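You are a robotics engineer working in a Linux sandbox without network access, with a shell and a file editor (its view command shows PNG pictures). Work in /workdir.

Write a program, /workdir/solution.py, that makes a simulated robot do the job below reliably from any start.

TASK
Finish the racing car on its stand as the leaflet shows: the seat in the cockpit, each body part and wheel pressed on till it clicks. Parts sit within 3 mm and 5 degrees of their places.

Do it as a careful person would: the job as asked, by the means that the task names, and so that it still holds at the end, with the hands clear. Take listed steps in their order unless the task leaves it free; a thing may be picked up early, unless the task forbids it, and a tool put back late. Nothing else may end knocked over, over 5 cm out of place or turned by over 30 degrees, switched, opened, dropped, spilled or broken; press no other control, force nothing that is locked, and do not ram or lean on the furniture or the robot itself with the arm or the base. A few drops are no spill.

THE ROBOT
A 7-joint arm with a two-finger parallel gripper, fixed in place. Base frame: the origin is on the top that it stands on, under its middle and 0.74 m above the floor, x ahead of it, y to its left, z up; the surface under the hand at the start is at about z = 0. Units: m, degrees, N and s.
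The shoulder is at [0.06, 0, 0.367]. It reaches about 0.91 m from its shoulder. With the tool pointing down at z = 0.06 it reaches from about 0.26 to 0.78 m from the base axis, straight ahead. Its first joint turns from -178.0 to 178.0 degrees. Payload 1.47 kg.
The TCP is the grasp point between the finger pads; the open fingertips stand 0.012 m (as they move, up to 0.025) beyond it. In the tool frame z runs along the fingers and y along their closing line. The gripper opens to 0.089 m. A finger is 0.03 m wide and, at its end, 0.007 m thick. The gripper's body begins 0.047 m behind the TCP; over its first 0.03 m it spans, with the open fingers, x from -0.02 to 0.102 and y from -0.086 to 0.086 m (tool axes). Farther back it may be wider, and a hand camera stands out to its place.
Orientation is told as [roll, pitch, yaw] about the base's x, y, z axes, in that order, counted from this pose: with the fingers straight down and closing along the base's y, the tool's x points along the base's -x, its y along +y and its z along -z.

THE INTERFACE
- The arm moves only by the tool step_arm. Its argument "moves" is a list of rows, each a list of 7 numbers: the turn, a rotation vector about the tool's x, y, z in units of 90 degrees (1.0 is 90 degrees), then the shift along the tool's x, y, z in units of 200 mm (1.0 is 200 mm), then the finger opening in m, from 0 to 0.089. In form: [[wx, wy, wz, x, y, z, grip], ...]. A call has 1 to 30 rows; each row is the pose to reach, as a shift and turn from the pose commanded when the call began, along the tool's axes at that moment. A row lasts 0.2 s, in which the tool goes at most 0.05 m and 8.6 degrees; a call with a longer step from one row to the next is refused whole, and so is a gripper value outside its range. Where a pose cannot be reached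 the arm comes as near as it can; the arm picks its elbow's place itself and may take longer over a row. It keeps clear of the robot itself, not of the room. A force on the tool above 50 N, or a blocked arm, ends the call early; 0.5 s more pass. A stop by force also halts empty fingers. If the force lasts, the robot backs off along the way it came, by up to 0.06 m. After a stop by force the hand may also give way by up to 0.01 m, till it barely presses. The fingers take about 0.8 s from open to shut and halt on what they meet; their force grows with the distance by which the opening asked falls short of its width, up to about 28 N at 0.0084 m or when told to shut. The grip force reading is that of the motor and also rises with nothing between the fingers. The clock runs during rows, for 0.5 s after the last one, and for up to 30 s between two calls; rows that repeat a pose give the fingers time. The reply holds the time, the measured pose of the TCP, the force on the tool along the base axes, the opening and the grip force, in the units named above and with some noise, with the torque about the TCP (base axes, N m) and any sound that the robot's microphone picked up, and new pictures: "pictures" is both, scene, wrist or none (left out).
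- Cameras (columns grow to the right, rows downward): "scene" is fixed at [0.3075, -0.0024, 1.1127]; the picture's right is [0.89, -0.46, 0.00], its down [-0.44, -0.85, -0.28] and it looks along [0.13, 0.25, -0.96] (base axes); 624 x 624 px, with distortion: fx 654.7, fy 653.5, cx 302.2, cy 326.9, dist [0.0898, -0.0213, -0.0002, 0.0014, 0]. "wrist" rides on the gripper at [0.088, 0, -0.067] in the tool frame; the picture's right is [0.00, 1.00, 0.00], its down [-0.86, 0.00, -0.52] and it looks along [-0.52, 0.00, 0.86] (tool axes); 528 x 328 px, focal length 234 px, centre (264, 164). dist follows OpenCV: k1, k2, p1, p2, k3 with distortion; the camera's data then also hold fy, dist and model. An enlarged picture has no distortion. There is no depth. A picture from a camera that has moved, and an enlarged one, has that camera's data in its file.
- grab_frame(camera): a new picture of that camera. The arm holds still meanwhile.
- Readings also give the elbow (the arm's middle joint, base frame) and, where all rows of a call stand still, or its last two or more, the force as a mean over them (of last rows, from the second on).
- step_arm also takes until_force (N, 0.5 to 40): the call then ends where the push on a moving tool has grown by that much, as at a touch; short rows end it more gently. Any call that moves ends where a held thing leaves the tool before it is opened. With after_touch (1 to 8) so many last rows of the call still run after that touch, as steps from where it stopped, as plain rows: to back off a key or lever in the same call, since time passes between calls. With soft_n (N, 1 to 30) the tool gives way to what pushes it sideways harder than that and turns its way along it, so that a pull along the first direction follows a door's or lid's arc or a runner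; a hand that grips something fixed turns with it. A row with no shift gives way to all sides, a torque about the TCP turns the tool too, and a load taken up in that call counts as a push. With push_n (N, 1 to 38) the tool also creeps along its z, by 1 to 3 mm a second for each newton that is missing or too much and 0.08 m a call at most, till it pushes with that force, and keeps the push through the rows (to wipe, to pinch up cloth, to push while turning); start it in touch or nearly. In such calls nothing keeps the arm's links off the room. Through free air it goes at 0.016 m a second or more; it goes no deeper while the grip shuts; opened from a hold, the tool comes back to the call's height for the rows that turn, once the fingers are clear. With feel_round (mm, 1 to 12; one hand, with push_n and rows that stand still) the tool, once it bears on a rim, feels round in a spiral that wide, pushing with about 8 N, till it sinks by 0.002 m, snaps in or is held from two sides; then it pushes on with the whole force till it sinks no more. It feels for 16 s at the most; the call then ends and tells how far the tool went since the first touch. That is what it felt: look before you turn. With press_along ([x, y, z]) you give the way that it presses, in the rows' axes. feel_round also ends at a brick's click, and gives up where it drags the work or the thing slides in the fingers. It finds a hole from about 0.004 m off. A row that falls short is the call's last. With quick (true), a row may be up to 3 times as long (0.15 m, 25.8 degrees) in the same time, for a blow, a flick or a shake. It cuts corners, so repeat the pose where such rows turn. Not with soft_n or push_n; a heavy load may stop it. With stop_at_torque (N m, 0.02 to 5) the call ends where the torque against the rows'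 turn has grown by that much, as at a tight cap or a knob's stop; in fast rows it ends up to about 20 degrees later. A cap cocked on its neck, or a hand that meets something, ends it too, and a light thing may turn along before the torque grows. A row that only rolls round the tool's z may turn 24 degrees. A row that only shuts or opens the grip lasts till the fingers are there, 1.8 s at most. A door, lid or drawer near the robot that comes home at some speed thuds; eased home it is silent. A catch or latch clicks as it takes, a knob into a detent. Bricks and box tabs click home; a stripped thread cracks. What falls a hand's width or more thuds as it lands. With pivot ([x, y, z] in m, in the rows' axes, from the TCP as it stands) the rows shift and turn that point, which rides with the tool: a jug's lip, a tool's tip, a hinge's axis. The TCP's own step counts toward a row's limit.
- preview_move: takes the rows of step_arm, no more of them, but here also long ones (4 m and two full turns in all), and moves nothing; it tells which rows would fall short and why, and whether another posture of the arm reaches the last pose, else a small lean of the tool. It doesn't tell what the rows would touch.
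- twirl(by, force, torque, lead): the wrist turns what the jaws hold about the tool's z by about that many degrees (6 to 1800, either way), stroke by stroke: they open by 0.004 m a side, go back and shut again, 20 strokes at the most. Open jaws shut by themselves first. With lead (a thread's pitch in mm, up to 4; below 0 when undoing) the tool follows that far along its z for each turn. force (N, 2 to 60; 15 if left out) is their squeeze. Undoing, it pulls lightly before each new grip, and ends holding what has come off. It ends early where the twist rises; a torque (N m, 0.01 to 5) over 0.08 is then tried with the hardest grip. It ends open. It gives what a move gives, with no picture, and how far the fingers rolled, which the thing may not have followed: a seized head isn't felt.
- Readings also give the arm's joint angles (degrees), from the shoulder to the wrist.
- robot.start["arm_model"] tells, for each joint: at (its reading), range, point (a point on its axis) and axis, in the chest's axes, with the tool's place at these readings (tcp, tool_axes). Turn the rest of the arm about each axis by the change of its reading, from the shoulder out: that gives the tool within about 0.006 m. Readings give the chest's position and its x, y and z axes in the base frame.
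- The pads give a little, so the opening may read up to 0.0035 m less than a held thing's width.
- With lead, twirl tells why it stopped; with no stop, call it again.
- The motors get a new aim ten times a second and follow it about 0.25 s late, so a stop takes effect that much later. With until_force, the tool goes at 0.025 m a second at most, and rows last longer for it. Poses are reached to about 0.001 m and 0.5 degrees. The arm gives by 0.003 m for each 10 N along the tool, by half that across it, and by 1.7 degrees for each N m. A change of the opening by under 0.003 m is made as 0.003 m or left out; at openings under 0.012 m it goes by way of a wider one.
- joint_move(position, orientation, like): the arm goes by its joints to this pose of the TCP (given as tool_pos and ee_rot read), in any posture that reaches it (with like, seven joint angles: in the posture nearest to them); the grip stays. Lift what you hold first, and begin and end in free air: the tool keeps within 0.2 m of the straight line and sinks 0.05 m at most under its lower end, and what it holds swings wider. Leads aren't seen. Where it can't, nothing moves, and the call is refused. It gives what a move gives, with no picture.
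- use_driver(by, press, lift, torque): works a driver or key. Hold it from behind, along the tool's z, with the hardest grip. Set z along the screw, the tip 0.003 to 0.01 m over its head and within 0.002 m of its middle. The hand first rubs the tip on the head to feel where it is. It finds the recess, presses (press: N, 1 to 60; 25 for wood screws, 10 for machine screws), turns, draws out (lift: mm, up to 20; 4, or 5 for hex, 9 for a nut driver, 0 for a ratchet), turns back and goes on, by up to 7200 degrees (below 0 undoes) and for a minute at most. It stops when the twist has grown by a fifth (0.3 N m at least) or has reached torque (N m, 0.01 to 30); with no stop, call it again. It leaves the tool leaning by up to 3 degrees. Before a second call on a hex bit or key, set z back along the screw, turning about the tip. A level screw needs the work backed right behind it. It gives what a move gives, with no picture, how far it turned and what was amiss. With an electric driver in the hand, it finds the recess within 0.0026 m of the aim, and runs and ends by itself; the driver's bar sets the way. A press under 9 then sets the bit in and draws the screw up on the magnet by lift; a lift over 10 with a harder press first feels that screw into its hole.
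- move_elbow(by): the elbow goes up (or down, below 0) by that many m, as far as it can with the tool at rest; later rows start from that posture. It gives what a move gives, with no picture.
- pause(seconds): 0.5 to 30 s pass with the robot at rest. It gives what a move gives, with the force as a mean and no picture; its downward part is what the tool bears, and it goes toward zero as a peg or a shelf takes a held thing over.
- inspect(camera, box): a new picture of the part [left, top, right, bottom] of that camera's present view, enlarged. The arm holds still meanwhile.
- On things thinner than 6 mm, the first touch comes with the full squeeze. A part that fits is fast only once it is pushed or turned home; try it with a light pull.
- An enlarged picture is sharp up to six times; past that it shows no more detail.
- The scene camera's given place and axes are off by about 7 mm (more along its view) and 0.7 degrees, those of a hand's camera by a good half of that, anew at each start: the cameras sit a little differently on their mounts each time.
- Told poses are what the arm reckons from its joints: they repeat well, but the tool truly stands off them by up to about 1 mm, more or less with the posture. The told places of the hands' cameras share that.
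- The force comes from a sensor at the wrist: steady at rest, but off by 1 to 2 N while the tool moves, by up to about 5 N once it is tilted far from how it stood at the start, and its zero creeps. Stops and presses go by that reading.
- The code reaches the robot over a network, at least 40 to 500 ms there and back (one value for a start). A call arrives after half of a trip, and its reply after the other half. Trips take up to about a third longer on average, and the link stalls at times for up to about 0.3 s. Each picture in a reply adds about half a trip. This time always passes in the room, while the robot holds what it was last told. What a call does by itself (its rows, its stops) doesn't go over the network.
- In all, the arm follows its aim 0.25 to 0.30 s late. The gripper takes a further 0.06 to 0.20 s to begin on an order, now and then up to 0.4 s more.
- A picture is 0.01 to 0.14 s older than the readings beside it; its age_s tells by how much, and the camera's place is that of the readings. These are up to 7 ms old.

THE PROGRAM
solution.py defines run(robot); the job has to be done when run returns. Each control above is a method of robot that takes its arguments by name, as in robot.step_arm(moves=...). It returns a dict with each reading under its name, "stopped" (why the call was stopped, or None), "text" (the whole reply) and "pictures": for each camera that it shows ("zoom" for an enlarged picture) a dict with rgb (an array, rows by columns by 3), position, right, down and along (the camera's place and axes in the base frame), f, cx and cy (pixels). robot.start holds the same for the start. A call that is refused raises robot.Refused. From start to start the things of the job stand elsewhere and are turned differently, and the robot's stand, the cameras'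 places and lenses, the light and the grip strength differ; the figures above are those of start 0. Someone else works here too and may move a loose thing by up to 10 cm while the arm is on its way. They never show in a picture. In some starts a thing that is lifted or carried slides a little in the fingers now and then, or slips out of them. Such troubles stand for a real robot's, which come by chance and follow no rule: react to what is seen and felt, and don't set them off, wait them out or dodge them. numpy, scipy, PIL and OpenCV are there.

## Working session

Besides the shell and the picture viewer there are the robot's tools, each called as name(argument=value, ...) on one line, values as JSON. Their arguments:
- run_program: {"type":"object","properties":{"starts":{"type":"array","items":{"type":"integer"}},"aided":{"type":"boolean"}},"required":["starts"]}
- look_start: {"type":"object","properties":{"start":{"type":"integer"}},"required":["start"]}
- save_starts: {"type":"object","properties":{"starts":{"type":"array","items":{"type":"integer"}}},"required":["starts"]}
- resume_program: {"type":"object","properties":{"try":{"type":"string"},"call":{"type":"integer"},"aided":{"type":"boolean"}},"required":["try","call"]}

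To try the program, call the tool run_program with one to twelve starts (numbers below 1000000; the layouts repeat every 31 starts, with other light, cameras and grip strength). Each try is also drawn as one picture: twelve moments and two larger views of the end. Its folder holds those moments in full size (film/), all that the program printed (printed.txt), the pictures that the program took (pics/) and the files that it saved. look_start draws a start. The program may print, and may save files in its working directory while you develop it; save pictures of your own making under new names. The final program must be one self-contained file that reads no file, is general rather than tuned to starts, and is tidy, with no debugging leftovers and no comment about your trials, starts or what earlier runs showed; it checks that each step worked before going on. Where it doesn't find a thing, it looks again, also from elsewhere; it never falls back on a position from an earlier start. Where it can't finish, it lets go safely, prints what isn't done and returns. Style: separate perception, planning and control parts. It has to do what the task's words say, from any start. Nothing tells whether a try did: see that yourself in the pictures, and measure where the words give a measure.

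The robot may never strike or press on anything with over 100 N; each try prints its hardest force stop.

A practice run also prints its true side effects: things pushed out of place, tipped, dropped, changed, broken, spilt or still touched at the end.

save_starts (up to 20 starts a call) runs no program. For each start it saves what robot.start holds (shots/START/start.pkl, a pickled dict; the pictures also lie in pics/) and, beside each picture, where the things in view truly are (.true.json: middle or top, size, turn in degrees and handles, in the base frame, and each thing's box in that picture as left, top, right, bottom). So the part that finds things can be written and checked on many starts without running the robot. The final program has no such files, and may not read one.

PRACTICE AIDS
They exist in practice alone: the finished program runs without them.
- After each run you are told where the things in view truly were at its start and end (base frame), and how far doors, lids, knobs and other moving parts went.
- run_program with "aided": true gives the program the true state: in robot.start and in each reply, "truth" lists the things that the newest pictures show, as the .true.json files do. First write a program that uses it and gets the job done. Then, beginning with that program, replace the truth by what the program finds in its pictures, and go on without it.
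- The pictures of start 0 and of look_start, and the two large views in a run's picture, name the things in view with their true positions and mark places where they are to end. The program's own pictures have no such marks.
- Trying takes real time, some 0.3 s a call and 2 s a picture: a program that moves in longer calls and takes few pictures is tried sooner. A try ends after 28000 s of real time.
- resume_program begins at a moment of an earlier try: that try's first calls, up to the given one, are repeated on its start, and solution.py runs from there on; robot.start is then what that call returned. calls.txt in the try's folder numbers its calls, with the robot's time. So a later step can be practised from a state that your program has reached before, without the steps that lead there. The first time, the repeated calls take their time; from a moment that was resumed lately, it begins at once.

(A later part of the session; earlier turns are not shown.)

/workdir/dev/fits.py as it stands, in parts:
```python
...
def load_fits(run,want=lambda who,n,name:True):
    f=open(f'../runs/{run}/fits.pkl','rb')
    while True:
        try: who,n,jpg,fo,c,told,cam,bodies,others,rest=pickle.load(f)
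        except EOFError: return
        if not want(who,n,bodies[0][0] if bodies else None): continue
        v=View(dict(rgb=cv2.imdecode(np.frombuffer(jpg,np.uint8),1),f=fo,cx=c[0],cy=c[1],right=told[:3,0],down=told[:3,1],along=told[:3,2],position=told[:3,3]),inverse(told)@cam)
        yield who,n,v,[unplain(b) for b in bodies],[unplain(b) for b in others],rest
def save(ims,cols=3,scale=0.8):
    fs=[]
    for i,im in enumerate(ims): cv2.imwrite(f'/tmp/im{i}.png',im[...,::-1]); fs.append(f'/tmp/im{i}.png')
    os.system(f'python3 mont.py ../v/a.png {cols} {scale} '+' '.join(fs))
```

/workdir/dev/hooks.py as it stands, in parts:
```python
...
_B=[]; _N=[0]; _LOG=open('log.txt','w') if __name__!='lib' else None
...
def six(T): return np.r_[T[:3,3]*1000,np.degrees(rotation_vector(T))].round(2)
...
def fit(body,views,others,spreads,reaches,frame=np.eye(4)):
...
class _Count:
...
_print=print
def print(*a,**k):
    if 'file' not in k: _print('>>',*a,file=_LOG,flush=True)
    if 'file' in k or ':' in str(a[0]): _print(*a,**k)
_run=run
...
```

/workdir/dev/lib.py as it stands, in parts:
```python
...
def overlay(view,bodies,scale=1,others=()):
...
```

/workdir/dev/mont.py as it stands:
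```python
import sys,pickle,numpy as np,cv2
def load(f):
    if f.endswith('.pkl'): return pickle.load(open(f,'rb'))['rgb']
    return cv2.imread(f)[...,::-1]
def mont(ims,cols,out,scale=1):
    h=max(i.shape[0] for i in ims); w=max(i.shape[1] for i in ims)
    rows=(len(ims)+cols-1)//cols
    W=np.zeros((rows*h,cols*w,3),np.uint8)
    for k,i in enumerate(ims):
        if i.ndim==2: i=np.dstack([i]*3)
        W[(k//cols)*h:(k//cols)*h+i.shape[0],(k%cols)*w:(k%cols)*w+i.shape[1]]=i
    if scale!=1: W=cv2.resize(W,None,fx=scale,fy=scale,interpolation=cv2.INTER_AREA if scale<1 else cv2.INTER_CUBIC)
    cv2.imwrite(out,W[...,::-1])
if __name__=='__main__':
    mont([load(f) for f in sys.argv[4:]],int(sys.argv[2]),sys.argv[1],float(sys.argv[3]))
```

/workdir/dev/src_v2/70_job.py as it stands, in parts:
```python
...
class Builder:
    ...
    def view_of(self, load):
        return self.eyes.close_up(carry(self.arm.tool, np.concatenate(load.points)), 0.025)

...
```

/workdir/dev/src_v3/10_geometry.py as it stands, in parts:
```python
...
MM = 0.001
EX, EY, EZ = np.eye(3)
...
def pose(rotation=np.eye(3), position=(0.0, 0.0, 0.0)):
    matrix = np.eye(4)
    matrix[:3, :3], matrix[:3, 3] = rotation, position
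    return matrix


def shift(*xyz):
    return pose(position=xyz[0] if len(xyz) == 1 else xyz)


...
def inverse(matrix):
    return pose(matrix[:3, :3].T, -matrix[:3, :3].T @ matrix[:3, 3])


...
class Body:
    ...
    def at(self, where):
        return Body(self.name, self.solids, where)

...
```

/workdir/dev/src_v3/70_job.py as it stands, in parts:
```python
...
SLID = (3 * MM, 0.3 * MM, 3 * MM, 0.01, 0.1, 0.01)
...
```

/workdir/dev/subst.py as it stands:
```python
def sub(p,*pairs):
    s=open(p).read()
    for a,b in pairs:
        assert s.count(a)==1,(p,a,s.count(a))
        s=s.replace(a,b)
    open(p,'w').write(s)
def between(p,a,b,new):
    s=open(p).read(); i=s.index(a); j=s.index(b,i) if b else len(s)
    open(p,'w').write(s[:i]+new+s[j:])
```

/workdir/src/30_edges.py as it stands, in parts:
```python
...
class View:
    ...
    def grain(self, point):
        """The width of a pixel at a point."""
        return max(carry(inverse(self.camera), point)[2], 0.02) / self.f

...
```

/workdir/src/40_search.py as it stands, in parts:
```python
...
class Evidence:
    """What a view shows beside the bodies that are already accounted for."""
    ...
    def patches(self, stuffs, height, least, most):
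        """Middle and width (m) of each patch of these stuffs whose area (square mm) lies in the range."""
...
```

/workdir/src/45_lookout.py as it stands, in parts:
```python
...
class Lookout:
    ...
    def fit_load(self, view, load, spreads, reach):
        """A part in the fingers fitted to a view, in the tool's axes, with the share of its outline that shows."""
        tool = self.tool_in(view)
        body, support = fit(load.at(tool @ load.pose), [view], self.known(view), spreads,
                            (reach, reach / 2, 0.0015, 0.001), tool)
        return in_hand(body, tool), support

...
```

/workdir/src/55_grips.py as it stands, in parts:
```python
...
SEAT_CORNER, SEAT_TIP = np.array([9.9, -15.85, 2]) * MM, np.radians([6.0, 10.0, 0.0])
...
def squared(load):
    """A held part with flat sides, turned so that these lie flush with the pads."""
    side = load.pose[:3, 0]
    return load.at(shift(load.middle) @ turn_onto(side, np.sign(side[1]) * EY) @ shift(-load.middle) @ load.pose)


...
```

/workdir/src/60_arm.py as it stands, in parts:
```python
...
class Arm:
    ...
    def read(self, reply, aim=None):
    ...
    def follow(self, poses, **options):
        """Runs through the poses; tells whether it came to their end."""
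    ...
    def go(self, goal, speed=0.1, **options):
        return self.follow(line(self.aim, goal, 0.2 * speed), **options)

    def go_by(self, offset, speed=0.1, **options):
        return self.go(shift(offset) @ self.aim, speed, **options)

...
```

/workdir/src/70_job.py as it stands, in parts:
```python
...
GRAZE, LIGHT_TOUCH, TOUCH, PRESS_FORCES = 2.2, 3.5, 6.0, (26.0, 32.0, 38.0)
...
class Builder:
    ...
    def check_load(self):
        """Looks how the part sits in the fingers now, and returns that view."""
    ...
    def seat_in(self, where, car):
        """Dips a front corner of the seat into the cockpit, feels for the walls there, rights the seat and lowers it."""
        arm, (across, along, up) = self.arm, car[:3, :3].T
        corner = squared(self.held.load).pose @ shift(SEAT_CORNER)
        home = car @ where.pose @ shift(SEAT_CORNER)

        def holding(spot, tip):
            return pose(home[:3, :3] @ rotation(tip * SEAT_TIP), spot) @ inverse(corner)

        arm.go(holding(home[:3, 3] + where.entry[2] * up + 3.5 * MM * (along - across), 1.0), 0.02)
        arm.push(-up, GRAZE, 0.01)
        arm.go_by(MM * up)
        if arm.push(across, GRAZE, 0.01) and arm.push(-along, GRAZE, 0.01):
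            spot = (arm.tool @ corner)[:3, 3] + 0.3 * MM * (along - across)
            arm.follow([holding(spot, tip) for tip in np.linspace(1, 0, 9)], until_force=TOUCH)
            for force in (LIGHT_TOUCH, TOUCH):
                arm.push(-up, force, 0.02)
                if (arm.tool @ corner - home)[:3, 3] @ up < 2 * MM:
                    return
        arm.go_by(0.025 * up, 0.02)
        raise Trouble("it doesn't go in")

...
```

run_program(starts=[13,15,11], aided=true)

```text
start 13: the program ran to its end; ended at 85 s after 65 calls; force stops 0; side effects: none; picture: runs/028_start13/film.png
truly, at the start (base frame, m): racing seat middle [0.454, -0.112, 0.018], turned -121.0 degrees; front aerofoil middle [0.251, -0.033, 0.008], turned -99.0 degrees; nose cone middle [0.832, -0.057, 0.009], turned 99.0 degrees; left side pod middle [0.45, 0.105, 0.012], turned -114.0 degrees; right side pod middle [0.428, -0.198, 0.012], turned 117.0 degrees; engine cowl middle [0.351, 0.048, 0.018], turned 97.0 degrees; tail spoiler middle [0.59, -0.326, 0.021], turned -142.0 degrees; yellow-ringed slick tyre middle [0.375, 0.155, 0.024], turned -45.0 degrees; red-ringed slick tyre middle [0.322, 0.208, 0.024], turned -45.0 degrees; yellow-ringed slick tyre middle [0.607, -0.077, 0.024], turned -45.0 degrees; red-ringed slick tyre middle [0.661, -0.131, 0.024], turned -45.0 degrees; car leaflet middle [0.642, 0.139, 0.133], turned -47.0 degrees
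truly, at the end (base frame, m): racing seat middle [0.439, -0.014, 0.056], turned -45.0 degrees; front aerofoil middle [0.251, -0.033, 0.008], turned -99.0 degrees; nose cone middle [0.832, -0.057, 0.009], turned 99.0 degrees; left side pod middle [0.45, 0.105, 0.012], turned -114.0 degrees; right side pod middle [0.428, -0.198, 0.012], turned 117.0 degrees; engine cowl middle [0.351, 0.048, 0.018], turned 97.0 degrees; tail spoiler middle [0.59, -0.326, 0.021], turned -142.0 degrees; yellow-ringed slick tyre middle [0.375, 0.155, 0.024], turned -45.0 degrees; red-ringed slick tyre middle [0.322, 0.208, 0.024], turned -45.0 degrees; yellow-ringed slick tyre middle [0.607, -0.077, 0.024], turned -45.0 degrees; red-ringed slick tyre middle [0.661, -0.131, 0.024], turned -45.0 degrees; car leaflet middle [0.642, 0.139, 0.133], turned -47.0 degrees
   None      [-3.19  2.73 20.32  5.81 10.08 -0.11] aim [-3.5  3.5 20.5] [0.1, -0.2, -0.3]
   2.2 stop [-3.04  2.29 14.85  5.71  9.98 -0.12] aim [-3.5  3.5 10.5] [0.1, -0.2, 0.3]
   None      [-3.18  2.29 15.75  5.71  9.98 -0.12] aim [-3.04  2.29 15.85] [0.1, -0.2, -0.4]
   2.2 stop [-0.93  2.22 15.55  5.71 10.08 -0.12] aim [ 6.96  2.29 15.85] [-0.9, 0.4, 0.3]
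   2.2 stop [-1.07  0.33 15.22  5.81 10.08 -0.11] aim [-0.93 -7.78 15.55] [0.2, 0.6, 0.0]
   6.0      [-0.76  0.75 15.94 -0.03 -0.18 -0.02] aim [-1.37  0.63 15.22] [-0.2, 0.1, -0.3]
   3.5 stop [-1.26  1.11 -0.26 -0.03 -0.18 -0.02] aim [-1.37  0.63 -4.78] [0.1, -0.1, 0.1]
finish True

start 15: the program ran to its end; ended at 87 s after 68 calls; force stops 0; side effects: none; picture: runs/028_start15/film.png
truly, at the start (base frame, m): racing seat middle [0.487, 0.4, 0.018], turned 70.0 degrees; front aerofoil middle [0.352, 0.092, 0.008], turned 40.0 degrees; nose cone middle [0.572, 0.079, 0.009], turned -10.0 degrees; left side pod middle [-0.042, 0.358, 0.012], turned 87.0 degrees; right side pod middle [0.533, 0.241, 0.012], turned -91.0 degrees; engine cowl middle [0.187, 0.106, 0.018], turned 165.0 degrees; tail spoiler middle [0.406, 0.203, 0.021], turned 125.0 degrees; yellow-ringed slick tyre middle [0.106, 0.325, 0.024], turned 0.0 degrees; red-ringed slick tyre middle [0.03, 0.325, 0.024], turned 0.0 degrees; yellow-ringed slick tyre middle [0.434, 0.325, 0.024], turned 0.0 degrees; red-ringed slick tyre middle [0.51, 0.325, 0.024], turned 0.0 degrees; car leaflet middle [0.264, 0.532, 0.133], turned -1.0 degrees
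truly, at the end (base frame, m): racing seat middle [0.27, 0.25, 0.056], turned 0.0 degrees; front aerofoil middle [0.352, 0.092, 0.008], turned 40.0 degrees; nose cone middle [0.572, 0.079, 0.009], turned -10.0 degrees; right side pod middle [0.533, 0.241, 0.012], turned -91.0 degrees; engine cowl middle [0.187, 0.106, 0.018], turned 165.0 degrees; tail spoiler middle [0.406, 0.203, 0.021], turned 125.0 degrees; yellow-ringed slick tyre middle [0.106, 0.325, 0.024], turned 0.0 degrees; red-ringed slick tyre middle [0.03, 0.325, 0.024], turned 0.0 degrees; yellow-ringed slick tyre middle [0.434, 0.325, 0.024], turned 0.0 degrees; red-ringed slick tyre middle [0.51, 0.325, 0.024], turned 0.0 degrees; car leaflet middle [0.264, 0.532, 0.133], turned -1.0 degrees
   None      [-3.86  3.54 21.49  5.78 10.07 -0.15] aim [-3.5  3.5 20.5] [-0.5, 0.2, 0.1]
   2.2 stop [-3.8   3.44 14.79  5.78 10.07 -0.25] aim [-3.5  3.5 10.5] [0.0, -0.4, 0.7]
   None      [-3.8   3.14 15.49  5.78 10.07 -0.25] aim [-3.8   3.44 15.79] [-0.3, -0.4, 0.1]
   2.2 stop [ 0.62  3.65 15.29  5.78 10.16 -0.25] aim [ 6.2   3.44 15.79] [-1.4, -0.3, 0.2]
   2.2 stop [ 0.43  0.13 15.25  5.88 10.16 -0.24] aim [ 0.62 -6.35 15.29] [-0.9, 0.6, 0.2]
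   6.0      [ 0.6   0.73 15.35  0.33  0.01 -0.05] aim [ 0.13  0.43 15.25] [0.2, -0.3, 0.3]
   3.5 stop [ 0.28  0.03 -0.51 -0.17 -0.09 -0.05] aim [ 0.13  0.43 -4.75] [0.1, -0.6, 0.5]
finish True

start 11: the program ran to its end; ended at 125 s after 68 calls; force stops 0; side effects: none; picture: runs/028_start11/film.png
truly, at the start (base frame, m): racing seat middle [0.722, 0.39, 0.018], turned -114.0 degrees; front aerofoil middle [0.085, 0.273, 0.008], turned -77.0 degrees; nose cone middle [0.722, 0.273, 0.009], turned 173.0 degrees; left side pod middle [0.38, 0.124, 0.012], turned 107.0 degrees; right side pod middle [0.561, 0.122, 0.012], turned 100.0 degrees; engine cowl middle [0.203, 0.194, 0.018], turned -99.0 degrees; tail spoiler middle [0.641, 0.047, 0.021], turned 165.0 degrees; yellow-ringed slick tyre middle [0.256, 0.375, 0.024], turned 0.0 degrees; red-ringed slick tyre middle [0.18, 0.375, 0.024], turned 0.0 degrees; yellow-ringed slick tyre middle [0.584, 0.375, 0.024], turned 0.0 degrees; red-ringed slick tyre middle [0.66, 0.375, 0.024], turned 0.0 degrees
truly, at the end (base frame, m): racing seat middle [0.42, 0.3, 0.056], turned 0.0 degrees; front aerofoil middle [0.085, 0.273, 0.008], turned -77.0 degrees; nose cone middle [0.722, 0.273, 0.009], turned 173.0 degrees; left side pod middle [0.38, 0.124, 0.012], turned 107.0 degrees; right side pod middle [0.561, 0.122, 0.012], turned 100.0 degrees; engine cowl middle [0.203, 0.194, 0.018], turned -99.0 degrees; tail spoiler middle [0.641, 0.047, 0.021], turned 165.0 degrees; yellow-ringed slick tyre middle [0.256, 0.375, 0.024], turned 0.0 degrees; red-ringed slick tyre middle [0.18, 0.375, 0.024], turned 0.0 degrees; yellow-ringed slick tyre middle [0.584, 0.375, 0.024],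 turned 0.0 degrees; red-ringed slick tyre middle [0.66, 0.375, 0.024], turned 0.0 degrees; car leaflet middle [0.478, 0.573, 0.133], turned 1.0 degrees
   None      [-4.33  3.08 19.96  5.88 10.06 -0.03] aim [-3.5  3.5 20.5] [0.5, 0.0, -0.4]
   2.2 stop [-3.69  2.98 15.39  5.77  9.99 -0.1 ] aim [-3.5  3.5 10.5] [0.5, 0.0, 0.3]
   None      [-3.56  3.18 16.19  5.76 10.    0.  ] aim [-3.69  2.98 16.39] [0.2, 0.1, -0.1]
   2.2 stop [ 0.69  3.37 16.28  5.79 10.14 -0.07] aim [ 6.31  2.98 16.39] [-1.3, -0.3, 0.1]
   2.2 stop [ 0.77  0.26 16.11  6.11 10.25 -0.02] aim [ 0.69 -6.63 16.28] [-0.7, 0.4, 0.4]
   6.0      [ 0.19  0.46 15.49 -0.45 -0.36  0.08] aim [ 0.47  0.56 16.11] [0.6, 1.0, -0.1]
   3.5 stop [ 0.48  0.35  0.71 -0.55 -0.28 -0.06] aim [ 0.47  0.56 -3.89] [0.1, 0.2, 0.6]
finish True
```

```bash
cd /workdir; python3 - <<'E'
exec(open('dev/subst.py').read())
sub('src/70_job.py',
('''            spot = (arm.tool @ corner)[:3, 3] + 0.3 * MM * (along - across)
            arm.follow([holding(spot, tip) for tip in np.linspace(1, 0, 9)], until_force=TOUCH)
''','''            spot, play = (arm.tool @ corner)[:3, 3], 0.4 * MM * (along - across)
            arm.follow([holding(spot + (1 - tip) * play, tip) for tip in np.linspace(1, 0, 9)], until_force=TOUCH)
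'''))
E
cat > dev/e4.py <<'E'

class Done(Exception): pass
_si=Builder.seat_in
def seat_in(self,where,car):
    arm=self.arm; eyes=self.eyes; st=arm.step; rng=np.random.default_rng(1); hover=arm.aim
    for k in range(10):
        corner = squared(self.held.load).pose @ shift(SEAT_CORNER); home = car @ where.pose @ shift(SEAT_CORNER); out=[]
        def step(poses,**k):
            st(poses,**k); out.append(('*' if arm.stopped else ' ')+str(six(inverse(home)@arm.tool@corner)[:3].round(1)))
        arm.step=step; err=rng.uniform(-1.5,1.5,3)*[1,1,0.5]*MM
        try:
            _si(self,where,car@shift(err)); ok='ok '
        except Trouble: ok='BAD'
        arm.step=st
        if ok=='ok ': arm.go_by(0.024*EZ,0.02)
        arm.go(hover)
        load=self.held.load; view=eyes.view_of(load.at(arm.tool@load.pose)); seen,s=eyes.fit_load(view,load,SLID,3*MM)
        _print(ok,(err*1000).round(1),' '.join(out[1:2]+out[4:]),six(seen.pose@inverse(load.pose))[[0,2,4]].round(1))
        try: self.check_load()
        except Trouble: _print('shifted'); break
    raise Done
Builder.seat_in=seat_in
def run(robot):
    _B.append(_Count(robot))
    try: _run(_B[0])
    except Done: pass
E
dev/build.sh dev/hooks.py dev/e4.py
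```

```text
(no output)
```

run_program(starts=[18,20,14,28], aided=true)

```text
start 18: the program ran to its end; ended at 326 s after 168 calls; force stops 0; side effects: rc seat is still touched; picture: runs/029_start18/film.png
truly, at the start (base frame, m): racing seat middle [0.505, 0.376, 0.018], turned -87.0 degrees; front aerofoil middle [0.259, 0.104, 0.008], turned 74.0 degrees; nose cone middle [0.607, 0.131, 0.009], turned -92.0 degrees; left side pod middle [0.313, 0.382, 0.012], turned 91.0 degrees; right side pod middle [0.583, 0.395, 0.012], turned 179.0 degrees; engine cowl middle [0.533, 0.222, 0.018], turned 9.0 degrees; tail spoiler middle [0.722, 0.089, 0.021], turned -141.0 degrees; yellow-ringed slick tyre middle [0.206, 0.325, 0.024], turned 0.0 degrees; red-ringed slick tyre middle [0.13, 0.325, 0.024], turned 0.0 degrees; yellow-ringed slick tyre middle [0.534, 0.325, 0.024], turned 0.0 degrees; red-ringed slick tyre middle [0.61, 0.325, 0.024], turned 0.0 degrees
truly, at the end (base frame, m): racing seat middle [0.372, 0.25, 0.08], turned 0.0 degrees; front aerofoil middle [0.259, 0.104, 0.008], turned 74.0 degrees; nose cone middle [0.607, 0.131, 0.009], turned -92.0 degrees; right side pod middle [0.583, 0.395, 0.012], turned 179.0 degrees; engine cowl middle [0.533, 0.222, 0.018], turned 9.0 degrees; tail spoiler middle [0.722, 0.089, 0.021], turned -141.0 degrees; yellow-ringed slick tyre middle [0.206, 0.325, 0.024], turned 0.0 degrees; yellow-ringed slick tyre middle [0.534, 0.325, 0.024], turned 0.0 degrees; red-ringed slick tyre middle [0.61, 0.325, 0.024], turned 0.0 degrees; car leaflet middle [0.336, 0.528, 0.133], turned 1.0 degrees
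ok  [ 0.   1.4 -0.5] *[-3.2  5.3 14.9] *[-0.  -1.2 15.1]  [-0.3 -0.4 15.5] *[-0.5 -0.4 -0.8] [ 0.3 -0.5  0.4]
ok  [ 1.3 -0.6 -0.1] *[-2.   3.1 14.6] *[-0.1 -1.  15.7]  [-0.4 -1.2 15.5] *[ 0.  -0.6 -0.6] [ 0.4 -0.6  0.3]
ok  [ 1.  -0.3  0.1] *[-2.9  2.8 14.4] *[-0.1 -0.9 16. ]  [-0.2 -0.7 16. ] *[-0.4 -0.8 -0.5] [ 0.4 -0.6  0.4]
BAD [-1.4  0.8  0.1] *[-5.1  4.2 18.1] *[ 0.4  2.1 18.8]  [ 0.1  2.6 19.9] *[ 0.1  2.6 20. ] *[ 0.1  2.7 20. ]  [ 0.1  2.7 44.8] [0.3 1.1 1.7]
BAD [-0.5  0.9 -0.3] *[-3.2  4.3 17.4] *[ 0.2  0.8 18. ]  [-0.3  1.  18. ] *[-0.2  1.3  2.2] *[-0.2  1.7  1.9]  [-0.1  1.2 26.5] [-0.8  0.7 -0. ]
ok  [-0.1 -1.1 -0.1] *[-3.4  2.1 17.2] *[ 0.3  0.8 18.1]  [ 0.1  1.4 18.7] *[0.  1.3 1.9] *[0.  1.4 1.8] [-1.   0.9  0. ]
ok  [-0.9 -0.7  0.4] *[-3.5  2.8 17.1] *[ 0.4  1.1 17.5]  [ 0.   1.6 17.7] *[-0.2  1.8  1.7] [-1.1  0.9 -0. ]
ok  [-0.7 -0.   0.7] *[-4.6  3.2 17.1] *[ 0.5  1.2 18. ]  [-0.   1.4 17.7] *[-0.2  1.9  1.9] [-1.1  0.8 -0. ]
ok  [1.4 0.7 0.1] *[-1.6  4.5 16.6] *[ 0.2  1.3 17.6]  [ 0.   1.5 17.5] *[-0.4  1.4  2. ] [-1.   0.7 -0.1]
ok  [-0.7 -1.   0.7] *[-3.3  2.8 17. ] *[ 0.4  1.3 17.5]  [-0.1  1.8 17.2] *[-0.1  1.6  1.8] [-1.2  0.8 -0. ]

start 20: the program ran to its end; ended at 313 s after 163 calls; force stops 0; side effects: rc seat is still touched; picture: runs/029_start20/film.png
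truly, at the start (base frame, m): racing seat middle [0.33, 0.296, 0.018], turned 70.0 degrees; front aerofoil middle [0.447, 0.099, 0.008], turned 45.0 degrees; nose cone middle [0.682, 0.199, 0.009], turned -69.0 degrees; left side pod middle [0.391, 0.424, 0.012], turned -48.0 degrees; right side pod middle [0.561, 0.333, 0.012], turned 53.0 degrees; engine cowl middle [0.345, 0.217, 0.018], turned -116.0 degrees; tail spoiler middle [0.783, 0.224, 0.021], turned 79.0 degrees; yellow-ringed slick tyre middle [0.306, 0.375, 0.024], turned 0.0 degrees; red-ringed slick tyre middle [0.23, 0.375, 0.024], turned 0.0 degrees; yellow-ringed slick tyre middle [0.634, 0.375, 0.024], turned 0.0 degrees; red-ringed slick tyre middle [0.71, 0.375, 0.024], turned 0.0 degrees; car leaflet middle [0.352, 0.585, 0.133], turned 1.0 degrees
truly, at the end (base frame, m): racing seat middle [0.47, 0.299, 0.081], turned 0.0 degrees; front aerofoil middle [0.447, 0.099, 0.008], turned 45.0 degrees; nose cone middle [0.682, 0.199, 0.009], turned -69.0 degrees; left side pod middle [0.391, 0.424, 0.012], turned -48.0 degrees; right side pod middle [0.561, 0.333, 0.012], turned 53.0 degrees; engine cowl middle [0.345, 0.217, 0.018], turned -116.0 degrees; tail spoiler middle [0.783, 0.224, 0.021], turned 79.0 degrees; yellow-ringed slick tyre middle [0.306, 0.375, 0.024], turned 0.0 degrees; red-ringed slick tyre middle [0.23, 0.375, 0.024], turned 0.0 degrees; yellow-ringed slick tyre middle [0.634, 0.375, 0.024], turned 0.0 degrees; red-ringed slick tyre middle [0.71, 0.375, 0.024], turned 0.0 degrees; car leaflet middle [0.352, 0.585, 0.133], turned 1.0 degrees; gear spacer middle [0.048, 0.285, 0.004], turned 0.0 degrees
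ok  [ 0.   1.4 -0.5] *[-3.5  5.  15.1] *[ 0.2  0.  16.1]  [ 0.3 -0.1 15.6] *[-0.1  0.3  0.1] [ 0.3 -0.2 -0. ]
ok  [ 1.3 -0.6 -0.1] *[-2.6  1.8 15. ] *[ 0.3 -0.1 15.6]  [ 0.   0.4 16.1] *[-0.3 -0.   0.1] [ 0.2 -0.1  0. ]
ok  [ 1.  -0.3  0.1] *[-1.9  3.4 15.2] *[ 0.2 -0.  16. ]  [-0.2  0.2 15.9] *[0.1 0.  0.1] [ 0.4 -0.2 -0.1]
ok  [-1.4  0.8  0.1] *[-4.9  4.8 15. ] *[ 0.1 -0.1 16.7]  [ 0.5  0.3 15.9] *[ 0.3  0.3 -0.1] [ 0.3 -0.2 -0.1]
ok  [-0.5  0.9 -0.3] *[-3.9  4.4 15.1] *[ 0.1  0.  15.7]  [ 0.3 -0.  16.6] *[0.  0.4 0.3] [ 0.3 -0.1 -0.1]
ok  [-0.1 -1.1 -0.1] *[-3.7  1.8 15.1] *[ 0.3 -0.3 16.6]  [ 0.4  0.4 16.9] *[ 0.3 -0.   0.1] [ 0.3 -0.2 -0.1]
ok  [-0.9 -0.7  0.4] *[-4.6  2.9 15.3] *[ 0.3  0.  16.1]  [ 0.2  0.3 16.1] *[ 0.5  0.7 -0. ] [ 0.2 -0.2 -0. ]
ok  [-0.7 -0.   0.7] *[-4.1  3.  15.3] *[ 0.3  0.  16.8]  [ 0.3  0.5 16.3] *[ 0.3 -0.   0.1] [ 0.2 -0.2 -0. ]
ok  [1.4 0.7 0.1] *[-2.1  4.3 15.4] *[ 0.6 -0.2 16.9]  [ 0.3  0.  16.7] *[-0.2  0.1  0.1] [ 0.2 -0.2 -0. ]
ok  [-0.7 -1.   0.7] *[-4.2  2.8 15.2] *[ 0.2 -0.1 15.6]  [ 0.4  0.2 15.7] *[-0.  -0.   0.1] [ 0.2 -0.2 -0. ]

start 14: the program ran to its end; ended at 330 s after 184 calls; force stops 0; side effects: rc seat is still touched; picture: runs/029_start14/film.png
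truly, at the start (base frame, m): racing seat middle [0.407, -0.389, 0.018], turned 3.0 degrees; nose cone middle [0.265, -0.619, 0.009], turned -31.0 degrees; left side pod middle [0.278, -0.436, 0.012], turned 132.0 degrees; right side pod middle [0.446, -0.532, 0.012], turned -73.0 degrees; engine cowl middle [0.224, -0.198, 0.018], turned 105.0 degrees; tail spoiler middle [0.308, -0.522, 0.021], turned 80.0 degrees; yellow-ringed slick tyre middle [0.375, -0.156, 0.024], turned -90.0 degrees; red-ringed slick tyre middle [0.375, -0.08, 0.024], turned -90.0 degrees; yellow-ringed slick tyre middle [0.375, -0.484, 0.024], turned -90.0 degrees; red-ringed slick tyre middle [0.375, -0.56, 0.024], turned -90.0 degrees; car leaflet middle [0.59, -0.298, 0.133], turned -90.0 degrees
truly, at the end (base frame, m): racing seat middle [0.3, -0.319, 0.082], turned -90.0 degrees; nose cone middle [0.265, -0.619, 0.009], turned -31.0 degrees; left side pod middle [0.278, -0.436, 0.012], turned 132.0 degrees; right side pod middle [0.446, -0.532, 0.012], turned -73.0 degrees; engine cowl middle [0.224, -0.198, 0.018], turned 105.0 degrees; tail spoiler middle [0.308, -0.522, 0.021], turned 80.0 degrees; yellow-ringed slick tyre middle [0.375, -0.156, 0.024], turned -90.0 degrees; red-ringed slick tyre middle [0.375, -0.08, 0.024], turned -90.0 degrees; yellow-ringed slick tyre middle [0.375, -0.484, 0.024], turned -90.0 degrees; red-ringed slick tyre middle [0.375, -0.56, 0.024], turned -90.0 degrees; car leaflet middle [0.59, -0.298, 0.133], turned -90.0 degrees
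seat: it has been moved
ok  [ 0.   1.4 -0.5] *[-3.4  4.9 14.6] *[ 0.  -0.3 15.3]  [-0.3  0.2 15. ] *[-0.1  0.2 -0.6] [ 0.4 -0.5  0.4]
ok  [ 1.3 -0.6 -0.1] *[-2.1  3.  14.5] *[ 0.2 -0.4 15.9]  [ 0.1 -0.2 15.4] *[ 0.3 -0.1 -0.3] [ 0.6 -0.6  0.4]
ok  [ 1.  -0.3  0.1] *[-2.8  3.9 14.4] *[ 0.2 -0.  15.1]  [ 0.3  0.6 15.6] *[ 0.2  0.6 -0.6] [ 0.6 -0.6  0.7]
ok  [-1.4  0.8  0.1] *[-4.8  3.8 14.6] *[ 0.2 -0.1 15.2]  [-0.2  0.7 15.5] *[ 0.3  0.6 -0.5] [ 0.3 -0.4  0.9]
ok  [-0.5  0.9 -0.3] *[-4.3  3.9 14.4] *[ 0.2 -0.1 15.8]  [-0.1 -0.  15. ] *[-0.2  0.7 -0.6] [ 0.6 -0.5  0.7]
ok  [-0.1 -1.1 -0.1] *[-2.8  2.2 14.4] *[ 0.3  2.  14.7] *[ 0.2  0.2 15.8]  [-0.5  0.1 15.7] *[ 0.3  0.6 -0.5] [ 0.6 -0.5  0.6]
ok  [-0.9 -0.7  0.4] *[-4.2  2.2 15.3] *[ 0.4 -1.2 16.2]  [ 0.1 -1.1 16.1] *[ 0.2 -0.7  0.1] [ 0.6 -0.4 -0.6]
ok  [-0.7 -0.   0.7] *[-4.1  4.  15. ] *[ 0.3 -1.  15.6]  [-0.3 -1.1 16. ] *[ 0.2 -0.7  0. ] [ 0.8 -0.4 -0.8]
ok  [1.4 0.7 0.1] *[-1.9  4.  15. ] *[ 0.3 -0.9 15.4]  [ 0.2 -0.4 14.9] *[ 0.3 -0.4  0. ] [ 0.8 -0.3 -0.9]
ok  [-0.7 -1.   0.7] *[-4.   2.4 15.2] *[ 0.5 -1.  16.6]  [-0.3 -0.6 16.3] *[ 0.3 -0.8  0.3] [ 0.8 -0.3 -0.9]

start 28: the program ran to its end; ended at 316 s after 163 calls; force stops 0; side effects: rc seat is still touched; picture: runs/029_start28/film.png
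truly, at the start (base frame, m): racing seat middle [0.493, -0.136, 0.018], turned 11.0 degrees; front aerofoil middle [0.27, -0.083, 0.008], turned -129.0 degrees; nose cone middle [0.3, -0.387, 0.009], turned -17.0 degrees; left side pod middle [0.188, -0.065, 0.012], turned 151.0 degrees; right side pod middle [0.538, -0.386, 0.012], turned 35.0 degrees; engine cowl middle [0.511, -0.247, 0.018], turned -177.0 degrees; tail spoiler middle [0.486, -0.424, 0.021], turned 146.0 degrees; yellow-ringed slick tyre middle [0.34, 0.049, 0.024], turned -45.0 degrees; red-ringed slick tyre middle [0.287, 0.102, 0.024], turned -45.0 degrees; yellow-ringed slick tyre middle [0.572, -0.183, 0.024], turned -45.0 degrees; red-ringed slick tyre middle [0.626, -0.237, 0.024], turned -45.0 degrees; car leaflet middle [0.663, -0.001, 0.133], turned -45.0 degrees
truly, at the end (base frame, m): racing seat middle [0.402, -0.12, 0.081], turned -45.0 degrees; front aerofoil middle [0.27, -0.083, 0.008], turned -129.0 degrees; nose cone middle [0.3, -0.387, 0.009], turned -17.0 degrees; left side pod middle [0.188, -0.065, 0.012], turned 151.0 degrees; right side pod middle [0.538, -0.386, 0.012], turned 35.0 degrees; engine cowl middle [0.511, -0.247, 0.018], turned -177.0 degrees; tail spoiler middle [0.486, -0.424, 0.021], turned 146.0 degrees; yellow-ringed slick tyre middle [0.34, 0.049, 0.024], turned -45.0 degrees; yellow-ringed slick tyre middle [0.572, -0.183, 0.024], turned -45.0 degrees; red-ringed slick tyre middle [0.626, -0.237, 0.024], turned -45.0 degrees; car leaflet middle [0.663, -0.001, 0.133], turned -45.0 degrees
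ok  [ 0.   1.4 -0.5] *[-3.1  4.4 15.1] *[ 0.8  0.  16.7]  [ 0.7  0.2 16.3] *[ 0.1  0.2 -0.2] [ 0.2 -0.6  0.3]
ok  [ 1.3 -0.6 -0.1] *[-1.4  2.6 14.9] *[ 0.7  0.2 16.2]  [ 0.5  0.6 15.8] *[ 0.   0.8 -0.2] [ 0.2 -0.7  0.3]
ok  [ 1.  -0.3  0.1] *[-2.1  3.3 14.9] *[ 0.7  0.6 15.3]  [ 0.8  0.8 15.8] *[0.1 0.2 0.2] [ 0.3 -0.9  0.2]
ok  [-1.4  0.8  0.1] *[-4.4  4.3 15.2] *[ 0.7  0.2 16.6]  [ 0.8  1.  17. ] *[0.6 0.6 0. ] [ 0.2 -0.9  0.2]
ok  [-0.5  0.9 -0.3] *[-3.6  4.6 15.4] *[ 0.7  0.5 15.6]  [ 0.4  1.  15.9] *[ 0.4  0.9 -0.1] [ 0.1 -0.7  0.2]
ok  [-0.1 -1.1 -0.1] *[-3.3  2.4 15.1] *[ 0.8  0.2 16.3]  [ 0.8  1.2 16.8] *[ 0.4  1.  -0.2] [ 0.1 -0.7  0.2]
ok  [-0.9 -0.7  0.4] *[-3.8  3.2 15.2] *[ 0.9  0.4 16.5]  [ 0.7  1.2 16.6] *[0.7 1.1 0. ] [-0.  -0.6  0.2]
ok  [-0.7 -0.   0.7] *[-4.   3.2 15.2] *[ 0.7  0.6 16.2]  [ 0.7  1.  15.6] *[ 0.6  1.1 -0.1] [ 0.  -0.8  0.2]
ok  [1.4 0.7 0.1] *[-1.5  4.3 15.1] *[ 0.6  0.6 16.5]  [-0.2  1.1 16.6] *[0.3 1.1 0. ] [ 0.1 -0.9  0.1]
ok  [-0.7 -1.   0.7] *[-3.9  2.2 15.2] *[ 0.8  0.6 16.2]  [ 0.7  0.7 15.5] *[ 0.2  0.9 -0.2] [-0.  -0.8  0.1]
```

```bash
cd /workdir/dev; cat fits.py; cat lib.py; cat > t_seat.py <<'E'
from fits import *
import glob
ims=[]
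for run in sorted(glob.glob('../runs/02[1-8]_*')):
    try: recs=[r for r in load_fits(run,['part_on_car']) ]
    except Exception as e: print(run,e); continue
    for r in recs:
        print(run,type(r),len(r)); break
    break
E
python3 t_seat.py
```

```text
from lib import *
def six(T): return np.r_[T[:3,3]*1000,np.degrees(rotation_vector(T))].round(1)
def unplain(p):
    name,solids,T=p
    return Body(name,SHAPES[name] if solids is None else [Solid(s,q/MM,pl) for s,q,pl in solids],T)
def load_fits(run,want=lambda who,n,name:True):
    f=open(f'../runs/{run}/fits.pkl','rb')
    while True:
        try: who,n,jpg,fo,c,told,cam,bodies,others,rest=pickle.load(f)
        except EOFError: return
        if not want(who,n,bodies[0][0] if bodies else None): continue
        v=View(dict(rgb=cv2.imdecode(np.frombuffer(jpg,np.uint8),1),f=fo,cx=c[0],cy=c[1],right=told[:3,0],down=told[:3,1],along=told[:3,2],position=told[:3,3]),inverse(told)@cam)
        yield who,n,v,[unplain(b) for b in bodies],[unplain(b) for b in others],rest
def save(ims,cols=3,scale=0.8):
    fs=[]
    for i,im in enumerate(ims): cv2.imwrite(f'/tmp/im{i}.png',im[...,::-1]); fs.append(f'/tmp/im{i}.png')
    os.system(f'python3 mont.py ../v/a.png {cols} {scale} '+' '.join(fs))
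import glob,pickle,sys,os,time,json,numpy as np,cv2
np.set_printoptions(precision=3,suppress=True,linewidth=200)
for f in sorted(glob.glob('/workdir/src/*.py')):
    exec(compile(open(f).read(),f,'exec'))
from mont import mont
NAMES={'racing seat':'seat','right side pod':'right pod','left side pod':'left pod','engine cowl':'cowl','front aerofoil':'aerofoil','nose cone':'nose','tail spoiler':'spoiler','yellow-ringed slick tyre':'front wheel','red-ringed slick tyre':'rear wheel'}
def overlay(view,bodies,scale=1,others=()):
    im=cv2.resize(view.rgb.astype(np.uint8),None,fx=scale,fy=scale,interpolation=cv2.INTER_CUBIC)
    for b in bodies:
        if b.name in('hand','stand'):
            for ring,_ in silhouettes(view,b): cv2.polylines(im,[(ring*scale).clip(-3000,3000).astype(np.int32)],True,(0,255,0),1)
            continue
        o=Outline(view,b.solids,inverse(view.camera)@b.pose,[(c.solids,inverse(view.camera)@c.pose) for c in list(bodies)+list(others) if c is not b],4)
        for p in o.pixels: cv2.circle(im,tuple(int(v*16) for v in p*scale*1.0-0.5),12,(255,0,255),-1,8,4)
    return im
def load_pic(f):
    d=json.load(open(f[:-4]+'.json')); d['rgb']=cv2.imread(f)[...,::-1].copy(); return d
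../runs/021_start4 [Errno 2] No such file or directory: '../runs/../runs/021_start4/fits.pkl'
../runs/021_start6 [Errno 2] No such file or directory: '../runs/../runs/021_start6/fits.pkl'
../runs/022_start13 [Errno 2] No such file or directory: '../runs/../runs/022_start13/fits.pkl'
../runs/023_start13 [Errno 2] No such file or directory: '../runs/../runs/023_start13/fits.pkl'
../runs/024_start13 [Errno 2] No such file or directory: '../runs/../runs/024_start13/fits.pkl'
../runs/024_start16 [Errno 2] No such file or directory: '../runs/../runs/024_start16/fits.pkl'
../runs/024_start19 [Errno 2] No such file or directory: '../runs/../runs/024_start19/fits.pkl'
../runs/024_start2 [Errno 2] No such file or directory: '../runs/../runs/024_start2/fits.pkl'
../runs/025_start11 'list' object is not callable
../runs/025_start12 'list' object is not callable
../runs/025_start13 'list' object is not callable
../runs/025_start16 'list' object is not callable
../runs/025_start19 'list' object is not callable
../runs/026_start11 'list' object is not callable
../runs/026_start13 'list' object is not callable
../runs/026_start15 'list' object is not callable
../runs/026_start17 'list' object is not callable
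../runs/026_start23 'list' object is not callable
../runs/027_start11 'list' object is not callable
../runs/027_start13 'list' object is not callable
../runs/027_start15 'list' object is not callable
../runs/028_start11 'list' object is not callable
../runs/028_start13 'list' object is not callable
../runs/028_start15 'list' object is not callable
```

```bash
cd /workdir/dev; cat > t_seat.py <<'E'
from fits import *
ims=[]
for run in sorted(os.listdir('../runs')):
    if not os.path.exists(f'../runs/{run}/fits.pkl'): continue
    for who,n,v,bodies,others,rest in load_fits(run,lambda who,n,name: who=='part_on_car' and name=='seat'):
        exp,got=bodies
        b,s=fit(exp,[v],others,*rest)
        ev=Evidence(v,others+[b]); pat=[(p.round(3).tolist(),round(w*1000)) for p,w in ev.patches(['yellow'],0.06,5,3000) if math.dist(p,exp.middle)<0.05]
        left=((ev.shares[...,3]>0.6)&ev.open).sum()*(v.grain(exp.middle)/MM)**2
        ev0=Evidence(v,[b]); inside=((ev0.shares[...,3]>0.6)&~ev0.open).sum()*(v.grain(exp.middle)/MM)**2; outside=((ev0.shares[...,3]>0.6)&ev0.open).sum()*(v.grain(exp.middle)/MM)**2
        print(run,round(s,2),six(inverse(exp.pose)@b.pose),'left',round(left),'in',round(inside),'out',round(outside),pat)
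        im=overlay(v,[b],1,others); cv2.putText(im,run,(4,14),0,0.5,(255,0,0)); ims.append(im)
save(ims,4,0.7)
E
python3 t_seat.py
```

```text
025_start11 0.74 [ 0.6  0.1  0.4 -0.  -0.7  1.2] left 0 in 462 out 0 []
025_start12 0.94 [-0.1 -0.2  0.1  0.2  0.2  0.4] left 0 in 735 out 0 []
025_start13 0.55 [ 0.5  0.2  0.1 -0.1 -0.2  0.3] left 0 in 468 out 8 []
025_start16 0.65 [ 0.6  0.2  0.1 -0.2 -0.4  0.6] left 0 in 480 out 0 []
025_start19 0.64 [ 0.3  0.1  0.2 -0.1 -0.3  0.4] left 0 in 470 out 3 []
026_start11 0.65 [-0.6 -0.1 -0.1 -0.2  0.9 -0.3] left 0 in 702 out 272 []
026_start13 0.22 [-0.1  0.  -0.8 -0.3 -0.3  0.4] left 0 in 521 out 223 []
026_start15 0.34 [-0.2 -0.  -0.8 -0.3  0.1  0.4] left 0 in 546 out 218 []
026_start17 0.52 [ 0.2  0.1  0.4 -0.1  0.1 -0.3] left 0 in 476 out 0 []
026_start23 0.94 [ 0.3 -0.3 -0.3  0.3 -0.8  0.2] left 0 in 727 out 0 []
028_start11 0.7 [ 0.2 -1.1  0.6 -1.1 -0.1 -0. ] left 0 in 585 out 0 []
028_start13 0.56 [ 0.4  0.2  0.  -0.2 -0.2  0.3] left 0 in 472 out 7 []
028_start15 0.56 [-0.   0.1  0.5 -0.1 -0.1  0.1] left 0 in 475 out 0 []
```

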